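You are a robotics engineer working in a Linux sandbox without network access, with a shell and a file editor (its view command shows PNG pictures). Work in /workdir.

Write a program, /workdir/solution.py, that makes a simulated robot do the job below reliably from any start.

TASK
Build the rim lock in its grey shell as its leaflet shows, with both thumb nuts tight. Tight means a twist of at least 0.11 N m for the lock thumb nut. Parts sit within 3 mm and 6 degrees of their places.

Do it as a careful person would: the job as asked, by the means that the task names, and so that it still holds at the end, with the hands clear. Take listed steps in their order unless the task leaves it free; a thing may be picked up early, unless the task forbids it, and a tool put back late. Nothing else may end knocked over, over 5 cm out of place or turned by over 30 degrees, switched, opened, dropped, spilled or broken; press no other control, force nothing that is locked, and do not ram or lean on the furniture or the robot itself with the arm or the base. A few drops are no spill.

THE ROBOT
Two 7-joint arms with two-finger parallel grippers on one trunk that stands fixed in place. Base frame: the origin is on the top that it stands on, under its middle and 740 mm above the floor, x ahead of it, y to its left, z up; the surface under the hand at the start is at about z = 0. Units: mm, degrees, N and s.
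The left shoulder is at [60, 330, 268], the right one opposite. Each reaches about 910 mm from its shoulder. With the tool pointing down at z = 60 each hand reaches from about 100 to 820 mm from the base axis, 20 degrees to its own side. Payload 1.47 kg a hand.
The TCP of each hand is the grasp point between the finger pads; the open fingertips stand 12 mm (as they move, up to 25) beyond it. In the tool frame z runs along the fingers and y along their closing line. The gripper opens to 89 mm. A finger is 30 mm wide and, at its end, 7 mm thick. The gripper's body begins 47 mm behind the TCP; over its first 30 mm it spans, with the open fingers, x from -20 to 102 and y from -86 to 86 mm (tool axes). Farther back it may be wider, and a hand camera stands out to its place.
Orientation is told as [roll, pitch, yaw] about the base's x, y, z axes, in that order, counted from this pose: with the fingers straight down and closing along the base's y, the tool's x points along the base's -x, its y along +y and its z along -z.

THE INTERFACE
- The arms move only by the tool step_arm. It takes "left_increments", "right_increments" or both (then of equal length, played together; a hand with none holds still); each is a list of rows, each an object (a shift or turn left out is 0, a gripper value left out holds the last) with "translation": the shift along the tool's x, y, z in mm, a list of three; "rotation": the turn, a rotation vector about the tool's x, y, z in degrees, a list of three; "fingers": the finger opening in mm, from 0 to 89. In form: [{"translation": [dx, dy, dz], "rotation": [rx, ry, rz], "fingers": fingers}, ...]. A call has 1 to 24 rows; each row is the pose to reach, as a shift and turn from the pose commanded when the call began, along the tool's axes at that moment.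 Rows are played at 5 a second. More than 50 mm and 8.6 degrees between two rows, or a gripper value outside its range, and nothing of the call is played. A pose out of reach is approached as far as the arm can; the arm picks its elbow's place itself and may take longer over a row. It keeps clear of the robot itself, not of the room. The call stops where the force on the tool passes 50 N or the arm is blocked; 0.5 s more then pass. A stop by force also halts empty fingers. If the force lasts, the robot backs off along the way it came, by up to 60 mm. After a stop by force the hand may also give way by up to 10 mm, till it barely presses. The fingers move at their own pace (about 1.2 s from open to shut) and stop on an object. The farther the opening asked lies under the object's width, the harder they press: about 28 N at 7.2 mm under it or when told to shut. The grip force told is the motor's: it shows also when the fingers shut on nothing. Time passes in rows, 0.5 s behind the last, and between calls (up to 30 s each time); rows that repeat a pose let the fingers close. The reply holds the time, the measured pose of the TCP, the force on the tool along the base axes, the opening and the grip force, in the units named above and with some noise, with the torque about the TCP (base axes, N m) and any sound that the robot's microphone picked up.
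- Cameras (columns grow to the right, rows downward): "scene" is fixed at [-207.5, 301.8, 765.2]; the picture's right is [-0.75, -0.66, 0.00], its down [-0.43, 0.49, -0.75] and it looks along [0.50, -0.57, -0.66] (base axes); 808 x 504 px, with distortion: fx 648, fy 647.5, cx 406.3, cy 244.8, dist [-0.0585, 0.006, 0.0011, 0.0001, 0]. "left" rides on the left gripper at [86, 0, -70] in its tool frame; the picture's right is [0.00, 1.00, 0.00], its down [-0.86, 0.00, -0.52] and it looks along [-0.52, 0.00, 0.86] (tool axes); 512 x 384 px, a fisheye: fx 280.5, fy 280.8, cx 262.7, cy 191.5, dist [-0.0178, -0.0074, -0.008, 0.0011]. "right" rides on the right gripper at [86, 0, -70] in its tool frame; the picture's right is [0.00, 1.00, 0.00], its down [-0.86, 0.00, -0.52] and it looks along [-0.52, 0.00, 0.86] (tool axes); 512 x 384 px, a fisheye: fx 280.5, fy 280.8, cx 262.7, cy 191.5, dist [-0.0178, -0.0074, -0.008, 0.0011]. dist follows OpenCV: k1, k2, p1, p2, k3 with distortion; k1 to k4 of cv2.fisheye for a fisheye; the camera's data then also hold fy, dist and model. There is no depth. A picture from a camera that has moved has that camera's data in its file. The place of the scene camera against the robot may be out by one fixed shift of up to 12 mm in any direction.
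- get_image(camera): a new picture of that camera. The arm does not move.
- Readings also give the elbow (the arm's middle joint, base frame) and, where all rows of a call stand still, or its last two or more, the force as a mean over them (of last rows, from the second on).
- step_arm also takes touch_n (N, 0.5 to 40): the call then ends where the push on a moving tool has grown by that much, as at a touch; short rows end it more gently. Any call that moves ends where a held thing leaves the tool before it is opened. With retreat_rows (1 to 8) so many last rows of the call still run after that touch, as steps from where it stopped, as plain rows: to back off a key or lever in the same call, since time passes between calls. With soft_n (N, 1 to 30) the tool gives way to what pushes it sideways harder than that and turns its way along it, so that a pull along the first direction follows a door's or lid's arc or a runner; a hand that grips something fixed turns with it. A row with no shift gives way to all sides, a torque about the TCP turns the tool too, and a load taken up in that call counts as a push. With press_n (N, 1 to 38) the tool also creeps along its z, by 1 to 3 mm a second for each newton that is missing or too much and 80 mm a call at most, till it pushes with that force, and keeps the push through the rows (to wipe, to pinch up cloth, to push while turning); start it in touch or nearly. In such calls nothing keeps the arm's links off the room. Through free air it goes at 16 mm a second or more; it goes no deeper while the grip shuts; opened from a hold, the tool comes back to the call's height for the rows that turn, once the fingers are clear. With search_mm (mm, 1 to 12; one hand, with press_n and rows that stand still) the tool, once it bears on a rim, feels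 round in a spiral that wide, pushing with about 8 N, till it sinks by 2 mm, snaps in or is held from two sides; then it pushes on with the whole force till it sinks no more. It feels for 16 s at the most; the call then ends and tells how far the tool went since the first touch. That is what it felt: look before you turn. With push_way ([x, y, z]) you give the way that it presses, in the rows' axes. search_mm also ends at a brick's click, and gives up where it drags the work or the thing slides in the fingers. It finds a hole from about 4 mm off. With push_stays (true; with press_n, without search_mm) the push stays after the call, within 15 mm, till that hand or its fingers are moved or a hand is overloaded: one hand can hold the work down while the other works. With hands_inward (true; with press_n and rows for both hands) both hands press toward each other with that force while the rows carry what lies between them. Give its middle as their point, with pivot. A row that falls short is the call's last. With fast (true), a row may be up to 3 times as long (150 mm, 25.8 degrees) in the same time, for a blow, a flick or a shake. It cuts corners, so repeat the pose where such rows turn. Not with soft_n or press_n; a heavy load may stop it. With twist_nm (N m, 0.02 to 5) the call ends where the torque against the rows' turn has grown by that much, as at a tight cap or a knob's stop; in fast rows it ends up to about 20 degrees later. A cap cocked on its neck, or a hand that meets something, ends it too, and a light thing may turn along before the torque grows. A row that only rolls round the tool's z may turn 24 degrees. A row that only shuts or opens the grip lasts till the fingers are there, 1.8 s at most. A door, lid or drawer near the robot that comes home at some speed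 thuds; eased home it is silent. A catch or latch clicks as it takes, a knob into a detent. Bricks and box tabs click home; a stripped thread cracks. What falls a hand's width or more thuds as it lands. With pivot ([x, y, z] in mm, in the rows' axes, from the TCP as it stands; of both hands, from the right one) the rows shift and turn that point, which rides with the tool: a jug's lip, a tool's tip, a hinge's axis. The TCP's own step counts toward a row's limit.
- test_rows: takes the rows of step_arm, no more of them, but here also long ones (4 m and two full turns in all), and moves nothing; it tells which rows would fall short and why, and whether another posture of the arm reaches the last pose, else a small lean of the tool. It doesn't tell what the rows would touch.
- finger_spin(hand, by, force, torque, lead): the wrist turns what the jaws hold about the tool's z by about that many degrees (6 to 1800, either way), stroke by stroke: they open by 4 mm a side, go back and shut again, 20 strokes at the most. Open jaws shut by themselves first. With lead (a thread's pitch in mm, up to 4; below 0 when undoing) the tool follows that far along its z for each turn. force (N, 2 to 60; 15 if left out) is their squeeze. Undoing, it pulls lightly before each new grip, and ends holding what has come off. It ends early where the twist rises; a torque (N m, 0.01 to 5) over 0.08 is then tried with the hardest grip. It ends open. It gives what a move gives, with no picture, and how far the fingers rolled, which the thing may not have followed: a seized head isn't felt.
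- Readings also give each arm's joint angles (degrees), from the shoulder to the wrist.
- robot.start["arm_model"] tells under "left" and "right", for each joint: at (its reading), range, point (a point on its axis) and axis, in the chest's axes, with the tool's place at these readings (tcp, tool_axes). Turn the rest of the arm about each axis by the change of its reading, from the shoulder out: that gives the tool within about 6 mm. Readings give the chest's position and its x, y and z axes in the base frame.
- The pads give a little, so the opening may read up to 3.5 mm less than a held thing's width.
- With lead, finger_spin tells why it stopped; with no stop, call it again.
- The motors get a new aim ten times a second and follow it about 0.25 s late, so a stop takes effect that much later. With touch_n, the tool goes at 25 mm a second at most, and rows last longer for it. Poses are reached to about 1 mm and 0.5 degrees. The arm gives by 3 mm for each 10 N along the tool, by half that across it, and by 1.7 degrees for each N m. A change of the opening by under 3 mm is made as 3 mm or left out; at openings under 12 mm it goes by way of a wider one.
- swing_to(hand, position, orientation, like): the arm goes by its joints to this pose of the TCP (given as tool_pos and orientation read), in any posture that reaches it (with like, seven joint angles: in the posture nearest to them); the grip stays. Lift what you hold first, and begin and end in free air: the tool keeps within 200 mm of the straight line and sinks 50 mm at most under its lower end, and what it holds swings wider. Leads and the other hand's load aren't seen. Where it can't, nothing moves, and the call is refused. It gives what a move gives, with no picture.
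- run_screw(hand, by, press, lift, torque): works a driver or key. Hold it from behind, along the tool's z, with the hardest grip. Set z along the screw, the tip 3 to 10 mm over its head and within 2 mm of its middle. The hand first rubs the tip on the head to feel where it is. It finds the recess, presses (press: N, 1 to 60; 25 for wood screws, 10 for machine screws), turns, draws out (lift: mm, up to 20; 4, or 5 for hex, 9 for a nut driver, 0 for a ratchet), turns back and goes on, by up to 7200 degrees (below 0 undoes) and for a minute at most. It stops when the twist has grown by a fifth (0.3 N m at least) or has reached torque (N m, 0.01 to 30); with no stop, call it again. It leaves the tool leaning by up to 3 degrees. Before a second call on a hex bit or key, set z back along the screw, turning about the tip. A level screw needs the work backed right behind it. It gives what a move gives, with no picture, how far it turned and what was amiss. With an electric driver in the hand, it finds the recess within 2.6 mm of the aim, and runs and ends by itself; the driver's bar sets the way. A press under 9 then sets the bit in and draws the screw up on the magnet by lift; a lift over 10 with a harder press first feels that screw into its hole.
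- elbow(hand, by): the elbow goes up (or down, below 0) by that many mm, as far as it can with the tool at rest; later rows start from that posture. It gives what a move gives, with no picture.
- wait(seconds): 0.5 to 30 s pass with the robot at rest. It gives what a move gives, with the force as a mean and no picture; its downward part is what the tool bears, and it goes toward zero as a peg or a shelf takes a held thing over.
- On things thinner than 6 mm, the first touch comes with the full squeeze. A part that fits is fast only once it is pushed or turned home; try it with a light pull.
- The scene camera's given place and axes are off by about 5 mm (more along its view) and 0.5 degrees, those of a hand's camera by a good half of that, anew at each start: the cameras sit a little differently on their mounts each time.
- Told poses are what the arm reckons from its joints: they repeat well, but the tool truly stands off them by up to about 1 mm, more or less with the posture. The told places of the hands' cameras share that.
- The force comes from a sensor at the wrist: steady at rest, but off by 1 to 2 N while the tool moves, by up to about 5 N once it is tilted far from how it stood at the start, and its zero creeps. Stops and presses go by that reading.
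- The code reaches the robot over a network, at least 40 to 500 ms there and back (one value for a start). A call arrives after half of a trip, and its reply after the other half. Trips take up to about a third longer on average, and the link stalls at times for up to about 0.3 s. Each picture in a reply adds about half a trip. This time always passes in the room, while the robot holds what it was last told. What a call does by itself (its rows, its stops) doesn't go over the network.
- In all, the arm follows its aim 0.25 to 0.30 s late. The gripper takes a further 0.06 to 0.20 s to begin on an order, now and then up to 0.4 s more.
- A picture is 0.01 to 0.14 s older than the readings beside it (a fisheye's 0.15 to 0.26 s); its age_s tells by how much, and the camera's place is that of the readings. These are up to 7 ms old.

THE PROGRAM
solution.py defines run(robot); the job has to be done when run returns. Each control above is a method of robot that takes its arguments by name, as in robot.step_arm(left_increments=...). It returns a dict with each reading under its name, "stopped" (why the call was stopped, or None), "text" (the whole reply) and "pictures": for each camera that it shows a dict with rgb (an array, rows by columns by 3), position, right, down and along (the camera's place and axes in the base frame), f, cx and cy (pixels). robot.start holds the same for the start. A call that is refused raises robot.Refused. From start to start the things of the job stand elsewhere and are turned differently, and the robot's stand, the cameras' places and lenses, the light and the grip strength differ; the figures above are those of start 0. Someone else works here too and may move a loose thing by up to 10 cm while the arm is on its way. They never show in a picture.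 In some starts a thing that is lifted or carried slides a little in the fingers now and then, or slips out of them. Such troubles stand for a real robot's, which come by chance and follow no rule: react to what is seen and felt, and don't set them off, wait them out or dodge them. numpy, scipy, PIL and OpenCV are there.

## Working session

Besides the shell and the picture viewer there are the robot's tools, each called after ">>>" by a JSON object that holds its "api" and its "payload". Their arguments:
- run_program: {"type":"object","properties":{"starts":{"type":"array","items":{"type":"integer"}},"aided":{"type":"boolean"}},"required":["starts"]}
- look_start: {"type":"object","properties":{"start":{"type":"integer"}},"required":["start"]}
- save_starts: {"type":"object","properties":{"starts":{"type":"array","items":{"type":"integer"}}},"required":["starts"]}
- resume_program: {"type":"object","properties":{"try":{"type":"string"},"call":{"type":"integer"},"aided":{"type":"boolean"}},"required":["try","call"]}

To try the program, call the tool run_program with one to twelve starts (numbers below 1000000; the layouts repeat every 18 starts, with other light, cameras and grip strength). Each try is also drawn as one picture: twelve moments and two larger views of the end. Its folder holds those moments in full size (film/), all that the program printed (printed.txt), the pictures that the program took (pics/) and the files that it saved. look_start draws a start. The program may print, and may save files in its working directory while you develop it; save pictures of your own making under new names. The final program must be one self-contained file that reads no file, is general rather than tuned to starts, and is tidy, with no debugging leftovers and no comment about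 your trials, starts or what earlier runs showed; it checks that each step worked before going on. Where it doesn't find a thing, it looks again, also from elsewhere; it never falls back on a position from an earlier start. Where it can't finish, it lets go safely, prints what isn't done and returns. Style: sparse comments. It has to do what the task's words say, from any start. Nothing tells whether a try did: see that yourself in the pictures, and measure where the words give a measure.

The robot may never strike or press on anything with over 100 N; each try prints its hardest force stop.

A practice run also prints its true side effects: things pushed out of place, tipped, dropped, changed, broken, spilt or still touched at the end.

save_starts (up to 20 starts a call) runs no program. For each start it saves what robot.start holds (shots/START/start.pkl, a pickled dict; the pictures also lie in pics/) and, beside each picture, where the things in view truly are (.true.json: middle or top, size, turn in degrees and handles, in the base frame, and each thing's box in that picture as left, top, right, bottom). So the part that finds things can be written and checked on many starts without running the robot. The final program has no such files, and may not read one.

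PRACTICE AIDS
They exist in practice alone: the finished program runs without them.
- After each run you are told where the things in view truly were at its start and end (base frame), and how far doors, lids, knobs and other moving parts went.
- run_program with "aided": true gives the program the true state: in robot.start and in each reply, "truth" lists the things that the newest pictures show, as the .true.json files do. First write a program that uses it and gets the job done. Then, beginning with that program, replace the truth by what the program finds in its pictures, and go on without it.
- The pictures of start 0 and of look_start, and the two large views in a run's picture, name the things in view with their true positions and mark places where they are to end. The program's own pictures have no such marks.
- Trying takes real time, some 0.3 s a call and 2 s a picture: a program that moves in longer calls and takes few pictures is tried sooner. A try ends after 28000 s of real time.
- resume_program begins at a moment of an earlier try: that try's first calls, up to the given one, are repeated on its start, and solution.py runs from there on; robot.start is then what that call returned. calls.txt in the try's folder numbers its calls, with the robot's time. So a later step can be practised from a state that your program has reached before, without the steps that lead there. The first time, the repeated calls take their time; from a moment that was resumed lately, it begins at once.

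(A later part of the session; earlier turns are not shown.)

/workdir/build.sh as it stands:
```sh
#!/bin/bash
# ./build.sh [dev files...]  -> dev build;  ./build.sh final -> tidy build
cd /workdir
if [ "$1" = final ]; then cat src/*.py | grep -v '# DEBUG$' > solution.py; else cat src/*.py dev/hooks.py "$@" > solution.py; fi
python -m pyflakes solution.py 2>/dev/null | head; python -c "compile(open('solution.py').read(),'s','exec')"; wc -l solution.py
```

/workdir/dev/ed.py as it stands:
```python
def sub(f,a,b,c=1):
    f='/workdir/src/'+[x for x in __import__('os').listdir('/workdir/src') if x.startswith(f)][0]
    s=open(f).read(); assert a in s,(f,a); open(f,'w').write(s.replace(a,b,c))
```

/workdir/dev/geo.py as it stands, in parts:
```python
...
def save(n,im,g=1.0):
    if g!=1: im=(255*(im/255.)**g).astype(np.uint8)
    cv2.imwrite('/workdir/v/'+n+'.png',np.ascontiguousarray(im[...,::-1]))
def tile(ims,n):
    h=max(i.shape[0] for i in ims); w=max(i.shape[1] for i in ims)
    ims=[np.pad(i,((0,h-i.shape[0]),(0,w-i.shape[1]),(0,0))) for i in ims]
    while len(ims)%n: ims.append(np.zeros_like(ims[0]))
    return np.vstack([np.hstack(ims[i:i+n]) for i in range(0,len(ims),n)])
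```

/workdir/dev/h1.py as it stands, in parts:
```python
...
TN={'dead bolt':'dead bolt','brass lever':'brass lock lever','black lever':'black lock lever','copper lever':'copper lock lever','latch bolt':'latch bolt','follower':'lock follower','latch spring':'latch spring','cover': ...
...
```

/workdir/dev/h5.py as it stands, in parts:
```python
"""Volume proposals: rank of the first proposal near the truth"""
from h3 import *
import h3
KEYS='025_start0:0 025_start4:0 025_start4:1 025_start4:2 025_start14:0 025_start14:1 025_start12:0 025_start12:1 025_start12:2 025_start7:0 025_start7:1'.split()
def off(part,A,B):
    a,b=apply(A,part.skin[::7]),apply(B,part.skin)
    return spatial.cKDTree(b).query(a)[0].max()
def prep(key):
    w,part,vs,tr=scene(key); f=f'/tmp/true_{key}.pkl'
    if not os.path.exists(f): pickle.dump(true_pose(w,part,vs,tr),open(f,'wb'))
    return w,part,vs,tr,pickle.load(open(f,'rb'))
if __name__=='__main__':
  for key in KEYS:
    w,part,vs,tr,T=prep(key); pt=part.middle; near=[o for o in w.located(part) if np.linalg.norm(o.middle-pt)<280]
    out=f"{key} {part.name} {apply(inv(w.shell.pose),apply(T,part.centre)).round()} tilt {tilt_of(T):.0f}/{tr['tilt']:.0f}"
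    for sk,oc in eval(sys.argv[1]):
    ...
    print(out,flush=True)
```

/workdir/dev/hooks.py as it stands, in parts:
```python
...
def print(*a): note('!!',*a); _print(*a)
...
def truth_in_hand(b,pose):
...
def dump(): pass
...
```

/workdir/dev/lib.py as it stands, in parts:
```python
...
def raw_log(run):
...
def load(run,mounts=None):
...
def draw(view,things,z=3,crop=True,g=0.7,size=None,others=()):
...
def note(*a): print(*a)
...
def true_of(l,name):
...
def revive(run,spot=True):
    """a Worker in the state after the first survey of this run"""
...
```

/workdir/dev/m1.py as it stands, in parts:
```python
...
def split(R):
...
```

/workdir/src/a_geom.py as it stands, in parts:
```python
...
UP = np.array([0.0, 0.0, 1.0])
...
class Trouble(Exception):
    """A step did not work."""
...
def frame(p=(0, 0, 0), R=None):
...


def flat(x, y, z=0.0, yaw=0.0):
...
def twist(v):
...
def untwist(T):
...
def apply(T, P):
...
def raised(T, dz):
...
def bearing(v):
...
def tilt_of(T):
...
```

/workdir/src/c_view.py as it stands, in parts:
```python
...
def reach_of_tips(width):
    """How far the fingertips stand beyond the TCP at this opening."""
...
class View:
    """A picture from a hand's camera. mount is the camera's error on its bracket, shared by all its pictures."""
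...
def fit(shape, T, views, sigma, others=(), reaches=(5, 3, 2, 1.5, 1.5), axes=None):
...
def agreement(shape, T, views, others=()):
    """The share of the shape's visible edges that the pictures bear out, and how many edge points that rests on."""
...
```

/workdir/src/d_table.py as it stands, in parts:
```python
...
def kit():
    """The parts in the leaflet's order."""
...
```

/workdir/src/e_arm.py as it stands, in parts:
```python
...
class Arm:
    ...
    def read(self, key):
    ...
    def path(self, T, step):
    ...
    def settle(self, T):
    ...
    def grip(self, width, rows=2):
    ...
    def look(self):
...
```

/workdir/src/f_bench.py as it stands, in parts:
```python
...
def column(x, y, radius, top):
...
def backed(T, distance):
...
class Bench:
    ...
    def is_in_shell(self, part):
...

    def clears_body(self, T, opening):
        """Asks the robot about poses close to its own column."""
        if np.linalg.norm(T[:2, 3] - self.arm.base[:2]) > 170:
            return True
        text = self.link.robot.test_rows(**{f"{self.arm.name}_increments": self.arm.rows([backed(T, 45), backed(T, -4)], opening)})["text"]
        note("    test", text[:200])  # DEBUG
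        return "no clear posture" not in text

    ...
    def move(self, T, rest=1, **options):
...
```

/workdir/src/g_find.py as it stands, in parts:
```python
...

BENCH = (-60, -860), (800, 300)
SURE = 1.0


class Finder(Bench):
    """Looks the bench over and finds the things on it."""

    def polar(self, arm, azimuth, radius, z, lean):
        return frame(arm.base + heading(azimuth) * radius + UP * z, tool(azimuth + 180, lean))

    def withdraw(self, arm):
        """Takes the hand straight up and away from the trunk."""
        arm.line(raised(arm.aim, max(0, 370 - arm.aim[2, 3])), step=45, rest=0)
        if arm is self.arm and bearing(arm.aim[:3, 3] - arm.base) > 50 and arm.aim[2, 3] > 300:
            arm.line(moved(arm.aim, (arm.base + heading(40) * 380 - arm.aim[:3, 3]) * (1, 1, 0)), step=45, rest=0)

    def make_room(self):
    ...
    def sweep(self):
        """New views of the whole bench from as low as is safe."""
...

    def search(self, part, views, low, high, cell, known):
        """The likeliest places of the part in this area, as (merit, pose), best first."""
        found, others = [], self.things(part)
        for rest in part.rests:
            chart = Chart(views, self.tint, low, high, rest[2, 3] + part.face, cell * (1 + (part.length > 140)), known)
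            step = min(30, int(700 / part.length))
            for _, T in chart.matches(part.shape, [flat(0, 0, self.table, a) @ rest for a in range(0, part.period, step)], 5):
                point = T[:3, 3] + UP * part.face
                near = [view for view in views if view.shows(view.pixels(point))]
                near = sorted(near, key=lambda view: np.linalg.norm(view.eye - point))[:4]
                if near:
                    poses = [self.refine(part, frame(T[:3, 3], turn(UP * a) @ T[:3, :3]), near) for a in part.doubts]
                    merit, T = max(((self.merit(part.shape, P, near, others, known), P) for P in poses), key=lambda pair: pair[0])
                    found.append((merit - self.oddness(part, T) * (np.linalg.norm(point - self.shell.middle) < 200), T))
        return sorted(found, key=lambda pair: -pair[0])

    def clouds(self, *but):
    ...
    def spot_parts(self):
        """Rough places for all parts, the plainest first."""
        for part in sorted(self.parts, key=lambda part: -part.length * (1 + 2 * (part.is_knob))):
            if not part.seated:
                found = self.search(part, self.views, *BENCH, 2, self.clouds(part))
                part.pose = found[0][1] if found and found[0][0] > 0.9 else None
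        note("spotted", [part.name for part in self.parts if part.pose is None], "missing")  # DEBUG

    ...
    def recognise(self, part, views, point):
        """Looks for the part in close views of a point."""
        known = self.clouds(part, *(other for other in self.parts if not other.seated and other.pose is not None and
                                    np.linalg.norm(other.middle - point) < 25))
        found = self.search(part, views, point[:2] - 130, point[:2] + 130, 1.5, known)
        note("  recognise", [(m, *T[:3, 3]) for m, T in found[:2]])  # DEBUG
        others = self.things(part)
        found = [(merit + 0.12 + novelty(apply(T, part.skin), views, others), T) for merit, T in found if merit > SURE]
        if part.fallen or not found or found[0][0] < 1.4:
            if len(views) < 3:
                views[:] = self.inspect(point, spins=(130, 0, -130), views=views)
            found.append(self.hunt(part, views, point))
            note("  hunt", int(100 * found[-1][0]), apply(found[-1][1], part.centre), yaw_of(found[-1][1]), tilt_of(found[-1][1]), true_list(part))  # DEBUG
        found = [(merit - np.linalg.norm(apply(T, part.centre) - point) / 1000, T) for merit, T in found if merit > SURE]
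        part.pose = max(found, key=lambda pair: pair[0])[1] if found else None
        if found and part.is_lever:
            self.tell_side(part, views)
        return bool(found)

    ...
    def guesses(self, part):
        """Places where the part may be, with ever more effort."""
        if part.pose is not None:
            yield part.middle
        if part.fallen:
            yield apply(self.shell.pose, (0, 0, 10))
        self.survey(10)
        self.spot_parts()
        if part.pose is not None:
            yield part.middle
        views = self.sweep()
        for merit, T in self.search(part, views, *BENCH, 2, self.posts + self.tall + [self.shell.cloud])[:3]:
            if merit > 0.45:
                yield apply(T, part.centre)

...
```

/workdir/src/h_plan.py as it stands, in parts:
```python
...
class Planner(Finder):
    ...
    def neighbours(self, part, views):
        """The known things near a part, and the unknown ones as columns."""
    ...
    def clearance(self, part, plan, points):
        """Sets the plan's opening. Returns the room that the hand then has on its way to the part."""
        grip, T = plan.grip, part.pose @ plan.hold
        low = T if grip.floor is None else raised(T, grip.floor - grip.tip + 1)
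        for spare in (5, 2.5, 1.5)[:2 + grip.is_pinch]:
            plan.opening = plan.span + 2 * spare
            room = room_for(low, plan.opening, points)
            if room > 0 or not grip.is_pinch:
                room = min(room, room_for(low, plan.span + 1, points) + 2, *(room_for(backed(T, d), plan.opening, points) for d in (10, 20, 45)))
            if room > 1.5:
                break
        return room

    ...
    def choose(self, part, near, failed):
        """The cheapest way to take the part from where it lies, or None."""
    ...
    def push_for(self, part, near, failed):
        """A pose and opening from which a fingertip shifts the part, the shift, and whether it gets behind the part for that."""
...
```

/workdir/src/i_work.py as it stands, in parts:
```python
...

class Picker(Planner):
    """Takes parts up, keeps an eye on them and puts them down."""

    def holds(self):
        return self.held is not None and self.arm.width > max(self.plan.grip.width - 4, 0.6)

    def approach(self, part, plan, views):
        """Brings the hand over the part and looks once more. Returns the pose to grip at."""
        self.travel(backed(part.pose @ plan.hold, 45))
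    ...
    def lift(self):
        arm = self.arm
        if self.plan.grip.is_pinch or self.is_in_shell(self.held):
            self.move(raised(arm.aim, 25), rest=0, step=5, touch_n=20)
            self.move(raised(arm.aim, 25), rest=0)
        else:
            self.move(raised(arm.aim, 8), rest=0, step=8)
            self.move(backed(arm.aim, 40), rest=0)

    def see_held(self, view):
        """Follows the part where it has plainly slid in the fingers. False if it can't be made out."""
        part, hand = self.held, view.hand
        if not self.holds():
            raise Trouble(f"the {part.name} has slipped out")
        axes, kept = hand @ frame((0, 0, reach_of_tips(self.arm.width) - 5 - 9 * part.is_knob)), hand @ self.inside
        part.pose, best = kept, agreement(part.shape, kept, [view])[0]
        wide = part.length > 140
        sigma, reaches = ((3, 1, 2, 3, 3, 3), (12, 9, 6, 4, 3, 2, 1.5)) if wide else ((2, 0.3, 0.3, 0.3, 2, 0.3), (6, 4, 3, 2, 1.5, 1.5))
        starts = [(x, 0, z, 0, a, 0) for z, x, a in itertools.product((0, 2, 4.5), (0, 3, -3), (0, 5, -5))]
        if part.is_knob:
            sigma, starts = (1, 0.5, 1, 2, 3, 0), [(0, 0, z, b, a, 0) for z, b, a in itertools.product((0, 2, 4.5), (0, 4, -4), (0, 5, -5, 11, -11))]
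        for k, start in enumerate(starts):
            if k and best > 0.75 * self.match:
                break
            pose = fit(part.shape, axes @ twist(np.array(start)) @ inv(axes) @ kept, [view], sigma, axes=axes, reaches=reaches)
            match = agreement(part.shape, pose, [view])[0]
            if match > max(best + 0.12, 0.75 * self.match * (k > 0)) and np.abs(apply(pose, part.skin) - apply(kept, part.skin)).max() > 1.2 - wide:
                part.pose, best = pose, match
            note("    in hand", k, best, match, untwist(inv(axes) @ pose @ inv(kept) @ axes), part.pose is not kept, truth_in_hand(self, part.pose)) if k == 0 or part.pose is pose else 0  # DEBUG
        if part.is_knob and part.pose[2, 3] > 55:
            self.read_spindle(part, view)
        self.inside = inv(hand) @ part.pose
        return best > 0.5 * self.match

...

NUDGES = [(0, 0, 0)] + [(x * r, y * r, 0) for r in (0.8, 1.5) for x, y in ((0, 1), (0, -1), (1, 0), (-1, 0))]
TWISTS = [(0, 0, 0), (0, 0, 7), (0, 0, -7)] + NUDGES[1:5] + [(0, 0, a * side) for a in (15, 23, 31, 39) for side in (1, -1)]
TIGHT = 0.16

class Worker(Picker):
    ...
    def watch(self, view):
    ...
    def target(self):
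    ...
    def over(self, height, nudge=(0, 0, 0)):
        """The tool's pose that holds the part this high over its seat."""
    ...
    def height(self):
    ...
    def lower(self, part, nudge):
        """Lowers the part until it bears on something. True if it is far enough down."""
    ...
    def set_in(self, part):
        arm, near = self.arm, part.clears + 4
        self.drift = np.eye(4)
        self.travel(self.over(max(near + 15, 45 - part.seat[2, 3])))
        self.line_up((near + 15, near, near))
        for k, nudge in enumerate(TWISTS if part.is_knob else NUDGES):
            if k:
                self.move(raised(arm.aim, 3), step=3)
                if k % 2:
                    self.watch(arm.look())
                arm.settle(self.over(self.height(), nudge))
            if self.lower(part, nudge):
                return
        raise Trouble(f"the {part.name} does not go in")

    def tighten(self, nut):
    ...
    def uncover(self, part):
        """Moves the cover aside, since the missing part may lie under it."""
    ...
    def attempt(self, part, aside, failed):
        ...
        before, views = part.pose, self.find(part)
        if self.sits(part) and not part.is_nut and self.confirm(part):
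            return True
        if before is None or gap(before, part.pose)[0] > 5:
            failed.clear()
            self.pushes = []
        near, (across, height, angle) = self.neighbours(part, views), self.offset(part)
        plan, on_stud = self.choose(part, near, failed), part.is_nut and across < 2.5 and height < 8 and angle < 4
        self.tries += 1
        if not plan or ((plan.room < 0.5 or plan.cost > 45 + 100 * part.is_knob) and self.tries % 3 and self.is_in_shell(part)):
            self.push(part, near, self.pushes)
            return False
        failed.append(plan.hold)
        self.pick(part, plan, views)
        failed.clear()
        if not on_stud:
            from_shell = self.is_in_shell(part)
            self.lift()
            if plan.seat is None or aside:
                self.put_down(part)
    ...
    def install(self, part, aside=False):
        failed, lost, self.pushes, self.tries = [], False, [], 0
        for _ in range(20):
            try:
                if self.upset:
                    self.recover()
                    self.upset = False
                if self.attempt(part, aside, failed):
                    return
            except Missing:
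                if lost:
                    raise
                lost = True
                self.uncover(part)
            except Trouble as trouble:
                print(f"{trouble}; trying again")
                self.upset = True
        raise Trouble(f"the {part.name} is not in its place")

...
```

```bash
cd /workdir && cat > dev/k1.py <<'EOF'
"""in-hand fits of a part: steady against free"""
import sys; sys.path.insert(0,'/workdir/dev')
from lib import *
import os
def held_views(run,name):
    f=f'/tmp/held_{run}.pkl'
    if not os.path.exists(f):
        L=raw_log(run); N=open(f'/workdir/runs/{run}/notes.txt').read().split('\n'); out=[]
        for l in N:
            if l.startswith('=='): nm=' '.join(l.split()[1:-2])
            m=re.search(r'#(\d+)',l)
            if m and '  pick' in l:
                v=[float(x) for x in re.findall(r'-?\d+\.?\d*',l.split('est')[1])]; out.append([nm,v,[]])
            if m and ('gripped' in l or 'in hand 0' in l): out[-1][2].append({k:v for k,v in L[int(m.group(1))].items()})
        pickle.dump(out,open(f,'wb'))
    return [o for o in pickle.load(open(f,'rb')) if o[0]==name and len(o[2])>1]
if __name__=='__main__':
  part={p.name:p for p in kit()}[sys.argv[1]]; IM=[]
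  for run in sys.argv[2:]:
    for nm,v,ls in held_views(run,part.name)[:1]:
        vs=[View(l['pic'],l['mount'],frame(l['p'],l['R']),l['w']) for l in ls]; T=flat(*v)@frame(-part.centre); view=vs[0]
        axes=flat(*apply(view.hand, UP * reach_of_tips(view.width)), bearing(view.hand[:3, 1]) - 90)
        T=fit(part.shape,T,[view],(0.1,0.5,0,0,0,1.5),axes=axes,reaches=(4,3,2,1.5)); inside=inv(view.hand)@T; s=run[-2:]
        for view in vs[:3]:
            kept=view.hand@inside; axes=view.hand@frame((0,0,reach_of_tips(view.width)-5)); s+=' | %.2f'%agreement(part.shape,kept,[view])[0]
            for sig in ((0.5,0.3,0.1,0.2,0.1,0.3),(2,0.3,0.3,0.3,2,0.3)):
                P=fit(part.shape,kept,[view],sig,axes=axes,reaches=(6,4,3,2,1.5,1.5)); d=untwist(inv(axes)@P@inv(kept)@axes); s+=' %.2f(%.1f %.1f)'%(agreement(part.shape,P,[view])[0],d[0],d[4])
        print(s); IM.append(draw(vs[1],[(part.shape,vs[1].hand@inside)],size=500))
  save('a',tile(IM,3))
EOF
python dev/k1.py "latch bolt" 026_start4{0,1,2,3,4,5}
```

```text
40 | 0.63 0.65(-0.2 -0.0) 0.68(0.0 -1.3) | 0.56 0.59(0.2 -0.0) 0.67(-1.0 -3.7) | 0.55 0.62(0.2 -0.0) 0.67(-0.9 -3.9)
41 | 0.69 0.69(0.0 -0.0) 0.70(-0.0 -0.2) | 0.67 0.68(-0.0 -0.0) 0.70(-0.1 -0.4) | 0.66 0.67(-0.0 -0.0) 0.69(-0.1 -0.3)
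42 | 0.65 0.73(-0.4 -0.0) 0.74(-0.5 -0.1) | 0.45 0.57(-0.4 0.0) 0.58(-0.5 0.1) | 0.40 0.54(-0.4 -0.0) 0.62(-0.1 2.3)
43 | 0.66 0.65(0.5 -0.0) 0.71(0.4 -0.6) | 0.57 0.71(0.5 -0.0) 0.72(0.4 -0.3) | 0.59 0.73(0.4 -0.0) 0.73(0.4 -0.2)
44 | 0.67 0.70(-0.2 -0.0) 0.71(-0.4 -0.2) | 0.70 0.70(0.0 -0.0) 0.72(-0.1 -0.4) | 0.68 0.67(0.0 -0.0) 0.71(-0.1 -0.6)
45 | 0.62 0.66(-0.6 0.0) 0.74(-0.6 -2.9) | 0.56 0.61(0.6 -0.0) 0.66(-0.6 -4.3) | 0.61 0.65(0.6 -0.0) 0.69(-0.5 -4.3)
```

View /workdir/v/a.png

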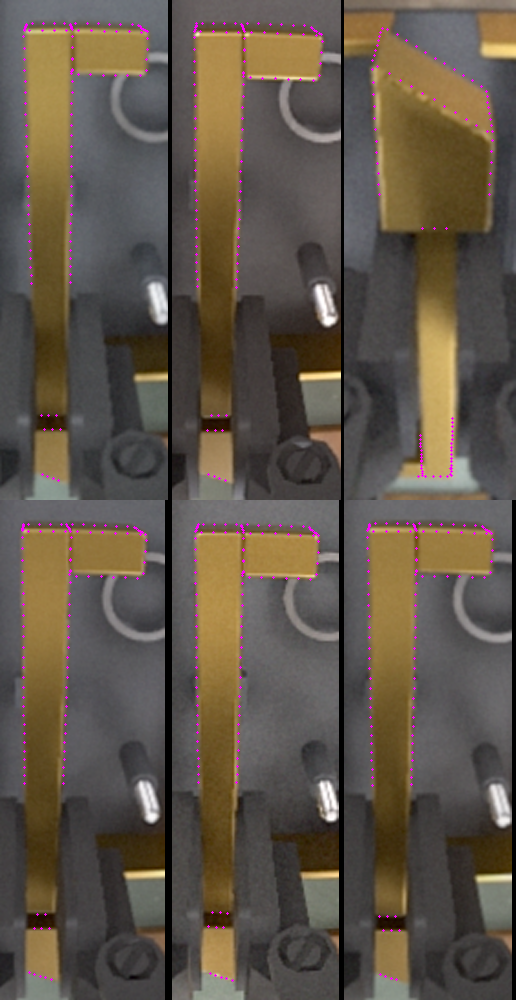

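```bash
cd /workdir && grep -h -A1 -E "recognise \(\(1\.0[47]" runs/026*/notes.txt | cut -c1-130; cat > /tmp/e.py <<'EOF'
import sys; sys.path.insert(0,'/workdir/dev')
from ed import sub
# candidates
sub('g_','''    def search(self, part, views, low, high, cell, known):''','''    def search(self, part, views, low, high, cell, known, count=5):''')
sub('g_','''for a in range(0, part.period, step)], 5):
                point = T[:3, 3] + UP * part.face
''','''for a in range(0, part.period, step)], count):
                if count > 5 and any(merit > 1.3 for merit, _ in found):
                    break
                point = T[:3, 3] + UP * part.face
''')
sub('g_','''        """Rough places for all parts, the plainest first."""
        for part in sorted(self.parts, key=lambda part: -part.length * (1 + 2 * (part.is_knob))):
            if not part.seated:
                found = self.search(part, self.views, *BENCH, 2, self.clouds(part))
                part.pose = found[0][1] if found and found[0][0] > 0.9 else None
''','''        """Rough places for all parts, the plainest first."""
        for part in sorted(self.parts, key=lambda part: -part.length * (1 + 2 * part.is_knob)):
            if not part.seated:
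                found = self.search(part, self.views, *BENCH, 2, self.clouds(part), 16)
                part.pose = found[0][1] if found and found[0][0] > 0.9 else None
''')
sub('g_','''        views = self.sweep()
        for merit, T in self.search(part, views, *BENCH, 2, self.posts + self.tall + [self.shell.cloud])[:3]:
''','''        views = self.sweep()
        for merit, T in self.search(part, views, *BENCH, 2, self.posts + self.tall + [self.shell.cloud], 24)[:5]:
''')
sub('g_','''BENCH = (-60, -860), (800, 300)
SURE = 1.0
''','''BENCH = (-60, -860), (800, 300)
SURE, LIKELY = 1.25, 1.0
''')
sub('g_','''    """Looks the bench over and finds the things on it."""
''','''    """Looks the bench over and finds the things on it."""

    enough = SURE
''')
sub('g_','''T) for merit, T in found if merit > SURE]
        if part.fallen or not found or found[0][0] < 1.4:''','''T) for merit, T in found if merit > LIKELY]
        if part.fallen or not found or found[0][0] < 1.4:''')
sub('g_','''        found = [(merit - np.linalg.norm(apply(T, part.centre) - point) / 1000, T) for merit, T in found if merit > SURE]
''','''        found = [(merit - np.linalg.norm(apply(T, part.centre) - point) / 1000, T) for merit, T in found
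                 if merit > (self.enough if part.fallen or tilt_of(T) < 10 else SURE)]
''')
sub('i_','''        failed, lost, self.pushes, self.tries = [], False, [], 0
''','''        failed, self.pushes, self.tries, self.enough = [], [], 0, SURE
''')
sub('i_','''                if lost:
                    raise
                lost = True
                self.uncover(part)
''','''                if self.enough == LIKELY:
                    raise
                self.uncover(part)
                self.enough = LIKELY
''')
# lift
sub('i_','''        if self.plan.grip.is_pinch or self.is_in_shell(self.held):
            self.move(raised(arm.aim, 25), rest=0, step=5, touch_n=20)
            self.move(raised(arm.aim, 25), rest=0)
        else:
            self.move(raised(arm.aim, 8), rest=0, step=8)
            self.move(backed(arm.aim, 40), rest=0)
''','''        if self.is_in_shell(self.held) or (self.plan.grip.is_pinch and not self.is_by_column(arm.aim)):
            self.move(raised(arm.aim, 25), rest=0, step=5, touch_n=20)
            self.move(raised(arm.aim, 25), rest=0)
        else:
            if self.held.is_lever or not self.is_by_column(arm.aim):
                self.move(raised(arm.aim, 8), rest=0, step=8)
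            self.move(backed(arm.aim, 40), rest=0)
''')
sub('f_b','''    def clears_body(self, T, opening):
        """Asks the robot about poses close to its own column."""
        if np.linalg.norm(T[:2, 3] - self.arm.base[:2]) > 170:
''','''    def is_by_column(self, T):
        return np.linalg.norm(T[:2, 3] - self.arm.base[:2]) < 170

    def clears_body(self, T, opening):
        """Asks the robot about poses close to the arm's own column."""
        if not self.is_by_column(T):
''')
# see_held
sub('i_','''        for k, start in enumerate(starts):
            if k and best > 0.75 * self.match:
                break
            pose = fit(part.shape, axes @ twist(np.array(start)) @ inv(axes) @ kept, [view], sigma, axes=axes, reaches=reaches)
            match = agreement(part.shape, pose, [view])[0]
            if match > max(best + 0.12, 0.75 * self.match * (k > 0)) and np.abs(apply(pose, part.skin) - apply(kept, part.skin)).max() > 1.2 - wide:
                part.pose, best = pose, match
            note("    in hand", k, best, match, untwist(inv(axes) @ pose @ inv(kept) @ axes), part.pose is not kept, truth_in_hand(self, part.pose)) if k == 0 or part.pose is pose else 0  # DEBUG
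''','''        for k, start in enumerate(starts[:not wide] + starts):
            if k > 1 and best > 0.75 * self.match:
                break
            steady = k == 0 and not wide
            pose = fit(part.shape, axes @ twist(np.array(start)) @ inv(axes) @ kept, [view], STEADY if steady else sigma, (), reaches, axes)
            match, slid = agreement(part.shape, pose, [view])[0], np.abs(apply(pose, part.skin) - apply(kept, part.skin)).max()
            if match > max(best + 0.1, 0.9 * self.match * (k > 1)) and slid > 1.2 - wide:
                part.pose, best = pose, match
            elif steady:
                best = max(best, match)
            note("    in hand", k, best, match, untwist(inv(axes) @ pose @ inv(kept) @ axes), part.pose is not kept, truth_in_hand(self, part.pose)) if k == 0 or part.pose is pose else 0  # DEBUG
''')
sub('i_','''class Picker(Planner):''','''STEADY = (0.7, 0.3, 0.1, 0.2, 0.1, 0.3)


class Picker(Planner):''')
# nudges
sub('i_','''NUDGES = [(0, 0, 0)] + [(x * r, y * r, 0) for r in (0.8, 1.5) for x, y in ((0, 1), (0, -1), (1, 0), (-1, 0))]
TWISTS = [(0, 0, 0), (0, 0, 7), (0, 0, -7)] + NUDGES[1:5] + [(0, 0, a * side) for a in (15, 23, 31, 39) for side in (1, -1)]
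''','''NUDGES = [(0, 0.5, 0), (0, 1, 0), (0.8, 0, 0), (0, 0, 0.8), (0, 1.5, 0), (1.5, 0, 0), (0, 0, 1.6)]
TWISTS = [(0, 0, 7), (0, 0.8, 0), (0.8, 0, 0), (0, 0, 15), (0, 0, 23), (0, 0, 31), (0, 0, 39)]
''')
sub('i_','''        for k, nudge in enumerate(TWISTS if part.is_knob else NUDGES):
            if k:
                self.move(raised(arm.aim, 3), step=3)
                if k % 2:
                    self.watch(arm.look())
                arm.settle(self.over(self.height(), nudge))
            if self.lower(part, nudge):
                return
        raise Trouble(f"the {part.name} does not go in")
''','''        pattern = [side * np.array(nudge) for nudge in (TWISTS if part.is_knob else NUDGES) for side in (-1, 1)]
        nudge, deepest, nudges = np.zeros(3), np.inf, []
        for k in range(40):
            if self.lower(part, nudge):
                return
            if self.height() < deepest - 1.2:
                reached = untwist(inv(self.drift @ self.target()) @ arm.pose @ self.inside)[[0, 1, 5]]
                deepest, nudges = self.height(), [reached * (k > 0) + step for step in pattern]
            if not nudges:
                break
            nudge = nudges.pop(0)
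            self.move(raised(arm.aim, 1.8), step=3)
            if k % 3 == 0:
                self.watch(arm.look())
            arm.settle(self.over(self.height(), nudge))
        raise Trouble(f"the {part.name} does not go in")
''')
# regrip
sub('h_','''        for spare in (5, 2.5, 1.5)[:2 + grip.is_pinch]:
''','''        for spare in (5, 2.5, 1.5 if grip.is_pinch else min(grip.spare or 2.5, 2.5)):
''')
sub('i_','''        self.tries += 1
        if not plan or ((plan.room < 0.5 or plan.cost > 45 + 100 * part.is_knob) and self.tries % 3 and self.is_in_shell(part)):
''','''        self.tries += 1
        awkward = plan and (plan.room < 0.5 - 2 * (across < 6 and height < 3 and angle < 10) or plan.cost > 45 + 100 * part.is_knob)
        if not plan or (awkward and self.tries % 3 and self.is_in_shell(part)):
''')
EOF
python /tmp/e.py; ./build.sh; cat > /tmp/t.py <<'EOF'
import sys; sys.path.insert(0,'/workdir/dev')
from lib import *
import lib; lib.note=lambda *a:0
from h1 import TN
for run in sys.argv[1:]:
    L,w=revive(run,False); t0=time.time(); w.spot_parts(); s=run+' %.0fs'%(time.time()-t0)
    for p in w.parts:
        tr=[t for l in L[:9] for t in true_of(l,TN[p.name])]
        d=min(np.linalg.norm(t['centre']-p.middle) for t in tr) if p.pose is not None and tr else -1
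        if not 0<=d<6: s+=f' | {p.name} {d:.0f}'
    print(s,flush=True)
EOF
python /tmp/t.py 026_start4{0,1,2,3,4,5}
```

```text
  recognise ((1.04 241.75 -689.60 -0.15) (0.49 314.24 -703.07 -0.16))
  hunt 173 (240.42 -690.25 15.80) 172.72 88.84 (((240.00 -691.00 16.00) 173.00 90))
--
  recognise ((1.07 237.74 -688.88 -0.10) (0.49 311.05 -704.36 -0.22))
  hunt 173 (238.37 -691.02 15.68) 173.40 89.54 (((238.00 -692.00 16.00) 173.00 90))
2193 solution.py
026_start40 18s
026_start41 17s
026_start42 16s
026_start43 17s
026_start44 13s
026_start45 33s
```

```bash
cd /workdir; for d in runs/026*; do stat -c '%w %y' $d/notes.txt $d/log.pkl $d | awk '{printf "%s-%s ",substr($2,1,8),substr($5,1,8)}'; echo; done; python - <<'EOF'
import sys; sys.path.insert(0,'/workdir/dev')
from h5 import *
import lib; lib.note=lambda *a: print('   ',*[np.round(x,1) if not isinstance(x,(str,bool)) else x for x in a])
for key in ['025_start0:0','025_start4:1','025_start4:2','025_start12:1']:
    w,part,vs,tr,T=prep(key); part.pose=T; near=w.neighbours(part,vs); t0=time.time(); p=w.choose(part,near,[]); t1=time.time()
    print(key,p and (round(p.cost),round(p.room,1),round(p.span,1)),'%.0fs'%(t1-t0))
    try: w.push_for(part,near,[])
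    except Trouble as e: print(e)
    print('%.0fs'%(time.time()-t1))
EOF
```

```text
04:13:41-04:32:54 04:12:33-04:32:52 04:12:24-04:33:31 
04:13:37-04:30:34 04:12:33-04:30:33 04:12:24-04:31:05 
04:13:44-04:33:06 04:12:46-04:33:04 04:12:37-04:33:40 
04:13:27-04:37:38 04:12:33-04:37:37 04:12:24-04:38:16 
04:13:46-04:30:54 04:12:45-04:30:53 04:12:37-04:31:25 
04:13:39-04:53:20 04:12:30-04:53:10 04:12:21-04:54:14 
      plan pinch 0.3 cost 43.7 span 66.3 opening 69.3 seat False
025_start0:0 (44, np.float64(-0.2), 66.3) 1sTraceback (most recent call last):
    return bound(*args, **kwds)
numpy._core._exceptions._UFuncOutputCastingError: Cannot cast ufunc 'multiply' output from dtype('float64') to dtype('bool') with casting rule 'same_kind'

During handling of the above exception, another exception occurred:

Traceback (most recent call last):
  File "<stdin>", line 7, in <module>
  File "/workdir/src/h_plan.py", line 214, in push_for
    note("  push", cost, apply(inv(self.shell.pose), apply(T, UP * reach_of_tips(opening))), T[:3, 2] @ self.shell.pose[:3, :3], opening, shift @ self.shell.pose[:3, :3], behind)  # DEBUG
    ~~~~^^^^^^^^^^^^^^^^^^^^^^^^^^^^^^^^^^^^^^^^^^^^^^^^^^^^^^^^^^^^^^^^^^^^^^^^^^^^^^^^^^^^^^^^^^^^^^^^^^^^^^^^^^^^^^^^^^^^^^^^^^^^^^^^^^^^^^^^^^^^^^^^^^^^^^^^^^^^^^^^^^^^^^^^^^
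  File "<stdin>", line 3, in <lambda>
numpy._core._exceptions._UFuncOutputCastingError: Cannot cast ufunc 'multiply' output from dtype('float64') to dtype('bool') with casting rule 'same_kind'
```

>>> {"api": "run_program", "payload": {"starts": [46,47,48,49,50,51], "aided": true}}

```text
start 46: the program ran to its end; ended at 1684 s after 847 calls; force stops 0; side effects: none; picture: runs/027_start46/film.png
truly, at the start (base frame, mm): dead bolt middle [195.0, -155.0, 9.0], turned 15.0 degrees; brass lock lever middle [323.0, -25.0, 18.0], turned -87.0 degrees; black lock lever middle [260.0, -23.0, 18.0], turned -93.0 degrees; copper lock lever middle [215.0, -30.0, 18.0], turned -90.0 degrees; latch bolt middle [489.0, 67.0, 9.0], turned 164.0 degrees; lock follower middle [234.0, -277.0, 10.0], turned 144.0 degrees; latch spring middle [352.0, -395.0, 5.0], turned 111.0 degrees; lock cover middle [404.0, -499.0, 20.0], turned -175.0 degrees; door knob middle [219.0, -337.0, 38.0], turned 177.0 degrees; lock thumb nut middle [159.0, -390.0, 7.0], turned -61.0 degrees; lock thumb nut middle [114.0, -233.0, 7.0], turned -39.0 degrees; rim lock leaflet middle [619.0, -252.0, 133.0], turned -91.0 degrees
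truly, at the end (base frame, mm): dead bolt middle [322.0, -219.0, 31.0], turned -90.0 degrees; brass lock lever middle [322.0, -243.0, 27.0], turned -91.0 degrees; black lock lever middle [322.0, -243.0, 30.0], turned -90.0 degrees; copper lock lever middle [321.0, -243.0, 33.0], turned -89.0 degrees; latch bolt middle [379.0, -222.0, 31.0], turned -90.0 degrees; lock follower middle [360.0, -262.0, 32.0], turned -92.0 degrees; latch spring middle [383.0, -301.0, 27.0], turned -90.0 degrees; lock cover middle [350.0, -251.0, 50.0], turned -90.0 degrees; door knob middle [354.0, -262.0, 64.0], turned 177.0 degrees; lock thumb nut middle [322.0, -308.0, 52.0], turned -31.0 degrees; lock thumb nut middle [353.0, -210.0, 52.0], turned -85.0 degrees; rim lock leaflet middle [619.0, -252.0, 133.0], turned -91.0 degrees; black dimmer knob middle [225.0, 390.0, 17.0], turned -90.0 degrees
The lock is built and both thumb nuts are tight.

start 47: the program ran to its end; ended at 2156 s after 1254 calls; force stops 0; side effects: none; picture: runs/027_start47/film.png
truly, at the start (base frame, mm): dead bolt middle [189.0, -214.0, 9.0], turned 156.0 degrees; brass lock lever middle [328.0, -24.0, 18.0], turned -91.0 degrees; black lock lever middle [261.0, -30.0, 18.0], turned -94.0 degrees; copper lock lever middle [215.0, -30.0, 18.0], turned -90.0 degrees; latch bolt middle [342.0, 102.0, 9.0], turned 135.0 degrees; lock follower middle [144.0, -424.0, 10.0], turned 87.0 degrees; latch spring middle [142.0, -102.0, 5.0], turned 19.0 degrees; lock cover middle [389.0, -416.0, 17.0], turned 1.0 degrees; door knob middle [360.0, -583.0, 38.0], turned 120.0 degrees; lock thumb nut middle [175.0, -323.0, 7.0], turned -51.0 degrees; lock thumb nut middle [308.0,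 -516.0, 7.0], turned 122.0 degrees; rim lock leaflet middle [604.0, -202.0, 133.0], turned -85.0 degrees
truly, at the end (base frame, mm): dead bolt middle [322.0, -219.0, 31.0], turned -90.0 degrees; brass lock lever middle [321.0, -243.0, 27.0], turned -88.0 degrees; black lock lever middle [322.0, -243.0, 30.0], turned -90.0 degrees; copper lock lever middle [322.0, -244.0, 33.0], turned -89.0 degrees; latch bolt middle [379.0, -223.0, 31.0], turned -90.0 degrees; lock follower middle [360.0, -262.0, 32.0], turned -91.0 degrees; latch spring middle [383.0, -306.0, 27.0], turned 90.0 degrees; lock cover middle [349.0, -250.0, 50.0], turned -90.0 degrees; door knob middle [354.0, -262.0, 64.0], turned 177.0 degrees; lock thumb nut middle [322.0, -308.0, 52.0], turned -64.0 degrees; lock thumb nut middle [353.0, -210.0, 52.0], turned 165.0 degrees; rim lock leaflet middle [604.0, -202.0, 133.0], turned -85.0 degrees; black dimmer knob middle [225.0, 390.0, 17.0], turned -90.0 degrees
stopped on the way; trying again
stopped on the way; trying again
the dead bolt is not between the fingers; trying again
stopped on the way; trying again
the copper lever has slipped out; trying again
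stopped on the way; trying again
stopped on the way; trying again
The lock is built and both thumb nuts are tight.

start 48: the program ran to its end; ended at 1466 s after 862 calls; force stops 0; side effects: none; picture: runs/027_start48/film.png
truly, at the start (base frame, mm): dead bolt middle [267.0, 97.0, 9.0], turned -151.0 degrees; brass lock lever middle [325.0, -30.0, 18.0], turned -90.0 degrees; black lock lever middle [271.0, -23.0, 18.0], turned -84.0 degrees; copper lock lever middle [215.0, -30.0, 18.0], turned -90.0 degrees; latch bolt middle [394.0, -23.0, 9.0], turned 75.0 degrees; lock follower middle [150.0, -94.0, 10.0], turned -138.0 degrees; lock cover middle [394.0, -571.0, 16.0], turned 128.0 degrees; door knob middle [187.0, -641.0, 38.0], turned -62.0 degrees; lock thumb nut middle [122.0, -233.0, 7.0], turned 97.0 degrees; lock thumb nut middle [199.0, -282.0, 7.0], turned -25.0 degrees; rim lock leaflet middle [619.0, -250.0, 133.0], turned -90.0 degrees; brass cover plate middle [390.0, 315.0, 20.0], turned -90.0 degrees
truly, at the end (base frame, mm): dead bolt middle [322.0, -220.0, 31.0], turned -90.0 degrees; brass lock lever middle [321.0, -243.0, 27.0], turned -88.0 degrees; black lock lever middle [322.0, -244.0, 30.0], turned -90.0 degrees; copper lock lever middle [322.0, -242.0, 33.0], turned -89.0 degrees; latch bolt middle [379.0, -223.0, 31.0], turned -89.0 degrees; lock follower middle [360.0, -262.0, 32.0], turned -92.0 degrees; lock cover middle [350.0, -250.0, 50.0], turned -90.0 degrees; door knob middle [354.0, -262.0, 64.0], turned 86.0 degrees; lock thumb nut middle [353.0, -210.0, 52.0], turned 49.0 degrees; lock thumb nut middle [322.0, -308.0, 52.0], turned -102.0 degrees; rim lock leaflet middle [619.0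, -250.0, 133.0], turned -90.0 degrees; black dimmer knob middle [225.0, 390.0, 17.0], turned -90.0 degrees
The lock is built and both thumb nuts are tight.

start 49: the program ran to its end; ended at 1211 s after 702 calls; force stops 0; side effects: none; picture: runs/027_start49/film.png
truly, at the start (base frame, mm): dead bolt middle [497.0, 11.0, 9.0], turned 6.0 degrees; brass lock lever middle [322.0, -134.0, 18.0], turned -83.0 degrees; black lock lever middle [261.0, -133.0, 18.0], turned -95.0 degrees; copper lock lever middle [208.0, -132.0, 18.0], turned -88.0 degrees; latch bolt middle [443.0, -142.0, 9.0], turned -136.0 degrees; lock follower middle [227.0, -342.0, 10.0], turned 103.0 degrees; latch spring middle [306.0, -543.0, 5.0], turned 40.0 degrees; lock cover middle [415.0, -671.0, 8.0], turned 3.0 degrees; door knob middle [191.0, -241.0, 38.0], turned 132.0 degrees; lock thumb nut middle [112.0, -446.0, 7.0], turned 149.0 degrees; lock thumb nut middle [477.0, -517.0, 7.0], turned -63.0 degrees; brass cover plate middle [390.0, 215.0, 20.0], turned -90.0 degrees; rim lock leaflet middle [614.0, -339.0, 133.0], turned -90.0 degrees; yellow dimmer knob middle [225.0, 186.0, 17.0], turned -90.0 degrees
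truly, at the end (base frame, mm): dead bolt middle [322.0, -319.0, 31.0], turned -90.0 degrees; brass lock lever middle [321.0, -344.0, 27.0], turned -88.0 degrees; black lock lever middle [322.0, -342.0, 30.0], turned -90.0 degrees; copper lock lever middle [322.0, -343.0, 33.0], turned -89.0 degrees; latch bolt middle [379.0, -323.0, 31.0], turned -90.0 degrees; lock follower middle [360.0, -362.0, 32.0], turned -88.0 degrees; latch spring middle [384.0, -406.0, 27.0], turned -90.0 degrees; lock cover middle [350.0, -350.0, 50.0], turned -90.0 degrees; door knob middle [354.0, -362.0, 64.0], turned 92.0 degrees; lock thumb nut middle [353.0, -310.0, 52.0], turned -179.0 degrees; lock thumb nut middle [322.0, -408.0, 52.0], turned -4.0 degrees; rim lock leaflet middle [614.0, -339.0, 133.0], turned -90.0 degrees
The lock is built and both thumb nuts are tight.

start 50: the program ran to its end; ended at 1323 s after 730 calls; force stops 0; side effects: none; picture: runs/027_start50/film.png
truly, at the start (base frame, mm): dead bolt middle [392.0, -113.0, 9.0], turned -76.0 degrees; brass lock lever middle [334.0, -120.0, 18.0], turned -90.0 degrees; black lock lever middle [278.0, -135.0, 18.0], turned -97.0 degrees; copper lock lever middle [223.0, -129.0, 18.0], turned -75.0 degrees; latch bolt middle [639.0, -129.0, 9.0], turned 75.0 degrees; lock follower middle [463.0, -175.0, 10.0], turned -142.0 degrees; latch spring middle [231.0, -321.0, 5.0], turned 89.0 degrees; lock cover middle [128.0, -548.0, 8.0], turned -85.0 degrees; door knob middle [189.0, -411.0, 38.0], turned -44.0 degrees; lock thumb nut middle [321.0, -486.0, 7.0], turned 4.0 degrees; lock thumb nut middle [217.0, -313.0, 9.0], turned 70.0 degrees; brass cover plate middle [390.0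, 215.0, 20.0], turned -90.0 degrees; yellow dimmer knob middle [225.0, 186.0, 17.0], turned -90.0 degrees
truly, at the end (base frame, mm): dead bolt middle [322.0, -319.0, 31.0], turned -90.0 degrees; brass lock lever middle [321.0, -344.0, 27.0], turned -88.0 degrees; black lock lever middle [322.0, -343.0, 30.0], turned -90.0 degrees; copper lock lever middle [322.0, -343.0, 33.0], turned -89.0 degrees; latch bolt middle [379.0, -323.0, 31.0], turned -90.0 degrees; lock follower middle [360.0, -362.0, 32.0], turned -91.0 degrees; latch spring middle [383.0, -406.0, 27.0], turned -90.0 degrees; lock cover middle [349.0, -351.0, 50.0], turned -90.0 degrees; door knob middle [353.0, -362.0, 64.0], turned -91.0 degrees; lock thumb nut middle [353.0, -310.0, 52.0], turned 60.0 degrees; lock thumb nut middle [322.0, -408.0, 52.0], turned 44.0 degrees; rim lock leaflet middle [576.0, -431.0, 133.0], turned -92.0 degrees
no clear way; trying again
The lock is built and both thumb nuts are tight.

start 51: the program ran to its end; ended at 1555 s after 738 calls; force stops 0; side effects: none; picture: runs/027_start51/film.png
truly, at the start (base frame, mm): dead bolt middle [451.0, -81.0, 9.0], turned 38.0 degrees; brass lock lever middle [322.0, -128.0, 18.0], turned -90.0 degrees; black lock lever middle [269.0, -127.0, 18.0], turned -84.0 degrees; copper lock lever middle [212.0, -138.0, 18.0], turned -85.0 degrees; latch bolt middle [422.0, -204.0, 9.0], turned -171.0 degrees; lock follower middle [472.0, -399.0, 10.0], turned -22.0 degrees; latch spring middle [98.0, -152.0, 5.0], turned -44.0 degrees; lock cover middle [425.0, -535.0, 20.0], turned -70.0 degrees; door knob middle [154.0, -486.0, 38.0], turned 80.0 degrees; lock thumb nut middle [243.0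, -478.0, 7.0], turned -157.0 degrees; lock thumb nut middle [232.0, -342.0, 7.0], turned 122.0 degrees; brass cover plate middle [390.0, 215.0, 20.0], turned -90.0 degrees
truly, at the end (base frame, mm): dead bolt middle [322.0, -319.0, 31.0], turned -90.0 degrees; brass lock lever middle [320.0, -343.0, 27.0], turned -87.0 degrees; black lock lever middle [322.0, -343.0, 30.0], turned -90.0 degrees; copper lock lever middle [322.0, -343.0, 33.0], turned -89.0 degrees; latch bolt middle [379.0, -323.0, 31.0], turned -90.0 degrees; lock follower middle [360.0, -362.0, 32.0], turned -91.0 degrees; latch spring middle [382.0, -406.0, 27.0], turned -89.0 degrees; lock cover middle [349.0, -350.0, 50.0], turned -90.0 degrees; door knob middle [354.0, -363.0, 64.0], turned 89.0 degrees; lock thumb nut middle [322.0, -408.0, 52.0], turned -109.0 degrees; lock thumb nut middle [353.0, -310.0, 52.0], turned 113.0 degrees; rim lock leaflet middle [619.0, -350.0, 133.0], turned -90.0 degrees
the brass lever is not between the fingers; trying again
The lock is built and both thumb nuts are tight.
```

```bash
cd /workdir; awk '/== latch bolt/{k=1} /== first/{k=0} k' runs/027_start46/notes.txt | grep -v -E "carried|    shell|recognise|plan|width|floor" | cut -c1-180 | head -50
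```

```text
== latch bolt 608.00 78
  pick 1.73 [#80 true [489.0, 67.0, 9.0] yaw 164.0 tilt 0 | est [489.4  67.5   8.8] 163.9]
  gripped 0.63 [#81 d [-0.8 -0.   0.2] dyaw 0 tilt 0/0.0]
    in hand 0 0.50 0.50 (-0.31 -0.14 0.00 -0.01 -0.00 -0.09) False [#82 d [-0.1 -0.4  0.3] dyaw 0 tilt 0/0.3]
    in hand 0 0.49 0.49 (-0.39 0.02 -0.00 -0.03 0.00 -0.25) False [#83 d [-0.2 -0.3  0. ] dyaw -0 tilt 0/0.3]
    in hand 0 0.55 0.55 (-0.70 0.43 -0.02 0.02 0.00 0.11) False [#84 d [ 0.2 -0.   0.4] dyaw -0 tilt 0/0.2]
  down (0.00 0.00 0.00) 5.86 (0.12 0.46) (-0.40 0.30 0.30)
  down (0.00 0.00 0.00) 5.46 (-0.08 0.16) (0.00 0.00 -1.20)
    in hand 0 0.43 0.43 (-0.36 0.01 -0.00 -0.01 0.00 -0.21) False [#85 d [-0.5 -0.7 -0.4] dyaw -0 tilt 0/0.2]
    in hand 2 0.59 0.59 (0.29 0.11 -0.01 0.04 3.36 -0.07) True [#85 d [-0.6 -0.9  0.3] dyaw -0 tilt 0/3.5]
  down (0.00 -0.50 0.00) 5.08 (-0.64 -0.11) (0.80 0.20 0.00)
  down (0.00 -0.50 0.00) 5.08 (-0.64 -0.11) (0.30 0.00 0.40)
  down (0.00 0.50 0.00) 2.28 (-0.17 -0.11) (0.10 -0.70 0.20)
  check latch bolt (1.20 0.13 1.08) 1.51 (0.66 1100) [#89 true [379.0, -224.0, 31.0] yaw -90.0 tilt 0 | est [ 379.7 -224.2   30.4] -90.0]
== latch spring 709.40 90
  pick 1.78 [#92 true [352.0, -395.0, 5.0] yaw 111.0 tilt 0 | est [ 352.7 -395.     5. ] 112.0]
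  gripped 0.58 [#93 d [-0.2  0.1 -0.3] dyaw 0 tilt 0/0.0]
    in hand 0 0.71 0.71 (0.14 0.02 0.01 0.00 0.00 0.00) False [#94 d [ 0.4 -0.1 -0.4] dyaw 0 tilt 0/0.3]
    in hand 0 0.63 0.62 (0.15 -0.03 0.00 0.00 -0.00 -0.01) False [#95 d [ 0.   0.3 -0.9] dyaw 1 tilt 0/0.1]
  down (0.00 0.00 0.00) 6.37 (0.38 0.55) (-0.70 0.00 0.50)
  down (0.00 0.00 0.00) 6.37 (0.18 0.65) (-0.40 -0.40 0.60)
    in hand 0 0.43 0.43 (0.37 -0.08 0.00 0.00 -0.00 -0.02) False [#96 d [ 0.1  0.3 -0.1] dyaw 0 tilt 1/0.2]
    in hand 7 0.55 0.55 (-3.70 -0.04 -0.20 0.01 -2.81 -0.01) True [#96 d [ 0.1  4.3 -0.3] dyaw 0 tilt 1/2.7]
  down (-0.00 -0.50 -0.00) 1.72 (0.36 -0.28) (0.00 -0.20 0.20)
  check latch spring (1.34 0.43 1.02) 0.88 (0.46 245) [#100 true [383.0, -301.0, 27.0] yaw -90.0 tilt 0 | est [ 382.6 -306.7   26.6] -89.1]
== follower 802.10 101
  pick 1.38 [#103 true [234.0, -277.0, 10.0] yaw 144.0 tilt 0 | est [ 234.5 -277.3    9.8] 145.3]
  gripped 0.62 [#104 d [ 0.4 -0.6  0.3] dyaw -0 tilt 0/0.0]
    in hand 0 0.62 0.62 (-0.24 0.13 -0.00 -0.00 -0.01 -0.02) False [#105 d [ 0.1 -0.4  0.1] dyaw -0 tilt 0/0.0]
  put down (294.35 -629.26) 0.00 -0.49
  pick 1.68 [#108 true [300.0, -626.0, 10.0] yaw -60.0 tilt 0 | est [ 300.  -625.6   10.2] -59.0]
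  gripped 0.63 [#109 d [-0.2 -0.1 -0.4] dyaw -0 tilt 0/0.0]
    in hand 0 0.72 0.72 (0.26 -0.16 0.00 0.00 -0.00 -0.09) False [#110 d [ 0.2  0.3 -0.4] dyaw -0 tilt 0/0.2]
    in hand 0 0.71 0.71 (0.42 -0.18 0.01 0.01 -0.00 -0.08) False [#111 d [ 0.2 -0.2 -0.2] dyaw 0 tilt 0/0.3]
  down (0.00 0.00 0.00) 0.40 (0.06 -0.11) (0.20 -0.20 0.10)
  check follower (0.44 0.01 3.25) 1.05 (0.65 341) [#115 true [361.0, -262.0, 32.0] yaw -90.0 tilt 0 | est [ 361.  -262.3   32.1] -93.2]
== cover 946.60 116
  check dead bolt (0.57 0.39 1.63) 0.93 (0.52 683) [#115 true [322.0, -219.0, 31.0] yaw -90.0 tilt 0 | est [ 322.4 -220.    30.9] -88.6]
  check copper lever (0.64 0.55 0.51) 1.84 (0.76 682) [#115 true [321.0, -243.0, 33.0] yaw -89.0 tilt 0 | est [ 321.3 -243.    33.3] -88.7]
  check latch bolt (0.71 0.11 2.12) 1.43 (0.63 1071) [#115 true [379.0, -222.0, 31.0] yaw -90.0 tilt 0 | est [ 379.5 -222.4   30.4] -90.1]
  check latch spring (1.96 0.82 4.39) 0.87 (0.48 242) [#115 true [383.0, -301.0, 27.0] yaw -90.0 tilt 0 | est [ 382.  -307.    26.2] -85.6]
  check follower (0.46 0.01 3.45) 1.05 (0.65 341) [#115 true [361.0, -262.0, 32.0] yaw -90.0 tilt 0 | est [ 360.9 -262.3   32.1] -93.4]
  pick 1.56 [#118 true [404.0, -499.0, 20.0] yaw -175.0 tilt 0 | est [ 404.2 -499.    20.2] -175.2]
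  gripped 0.60 [#119 d [ 0.  -0.1 -0.7] dyaw -0 tilt 0/0.1]
    in hand 0 0.60 0.60 (0.35 0.07 -0.18 -1.23 -1.22 -2.54) True [#120 d [-1.3  0.2 -0.8] dyaw -0 tilt 2/1.8]
    in hand 0 0.54 0.60 (0.30 0.23 0.04 0.17 -0.16 0.24) False [#121 d [-0.7  0.  -0.6] dyaw -0 tilt 0/0.1]
  down (0.00 0.00 0.00) 0.70 (-0.04 0.84) (0.80 0.30 -3.60)
  check cover (0.89 0.23 0.40) 1.73 (0.69 1035) [#125 true [350.0, -251.0, 50.0] yaw -90.0 tilt 0 | est [ 349.8 -250.6   50. ] -90.3]
```

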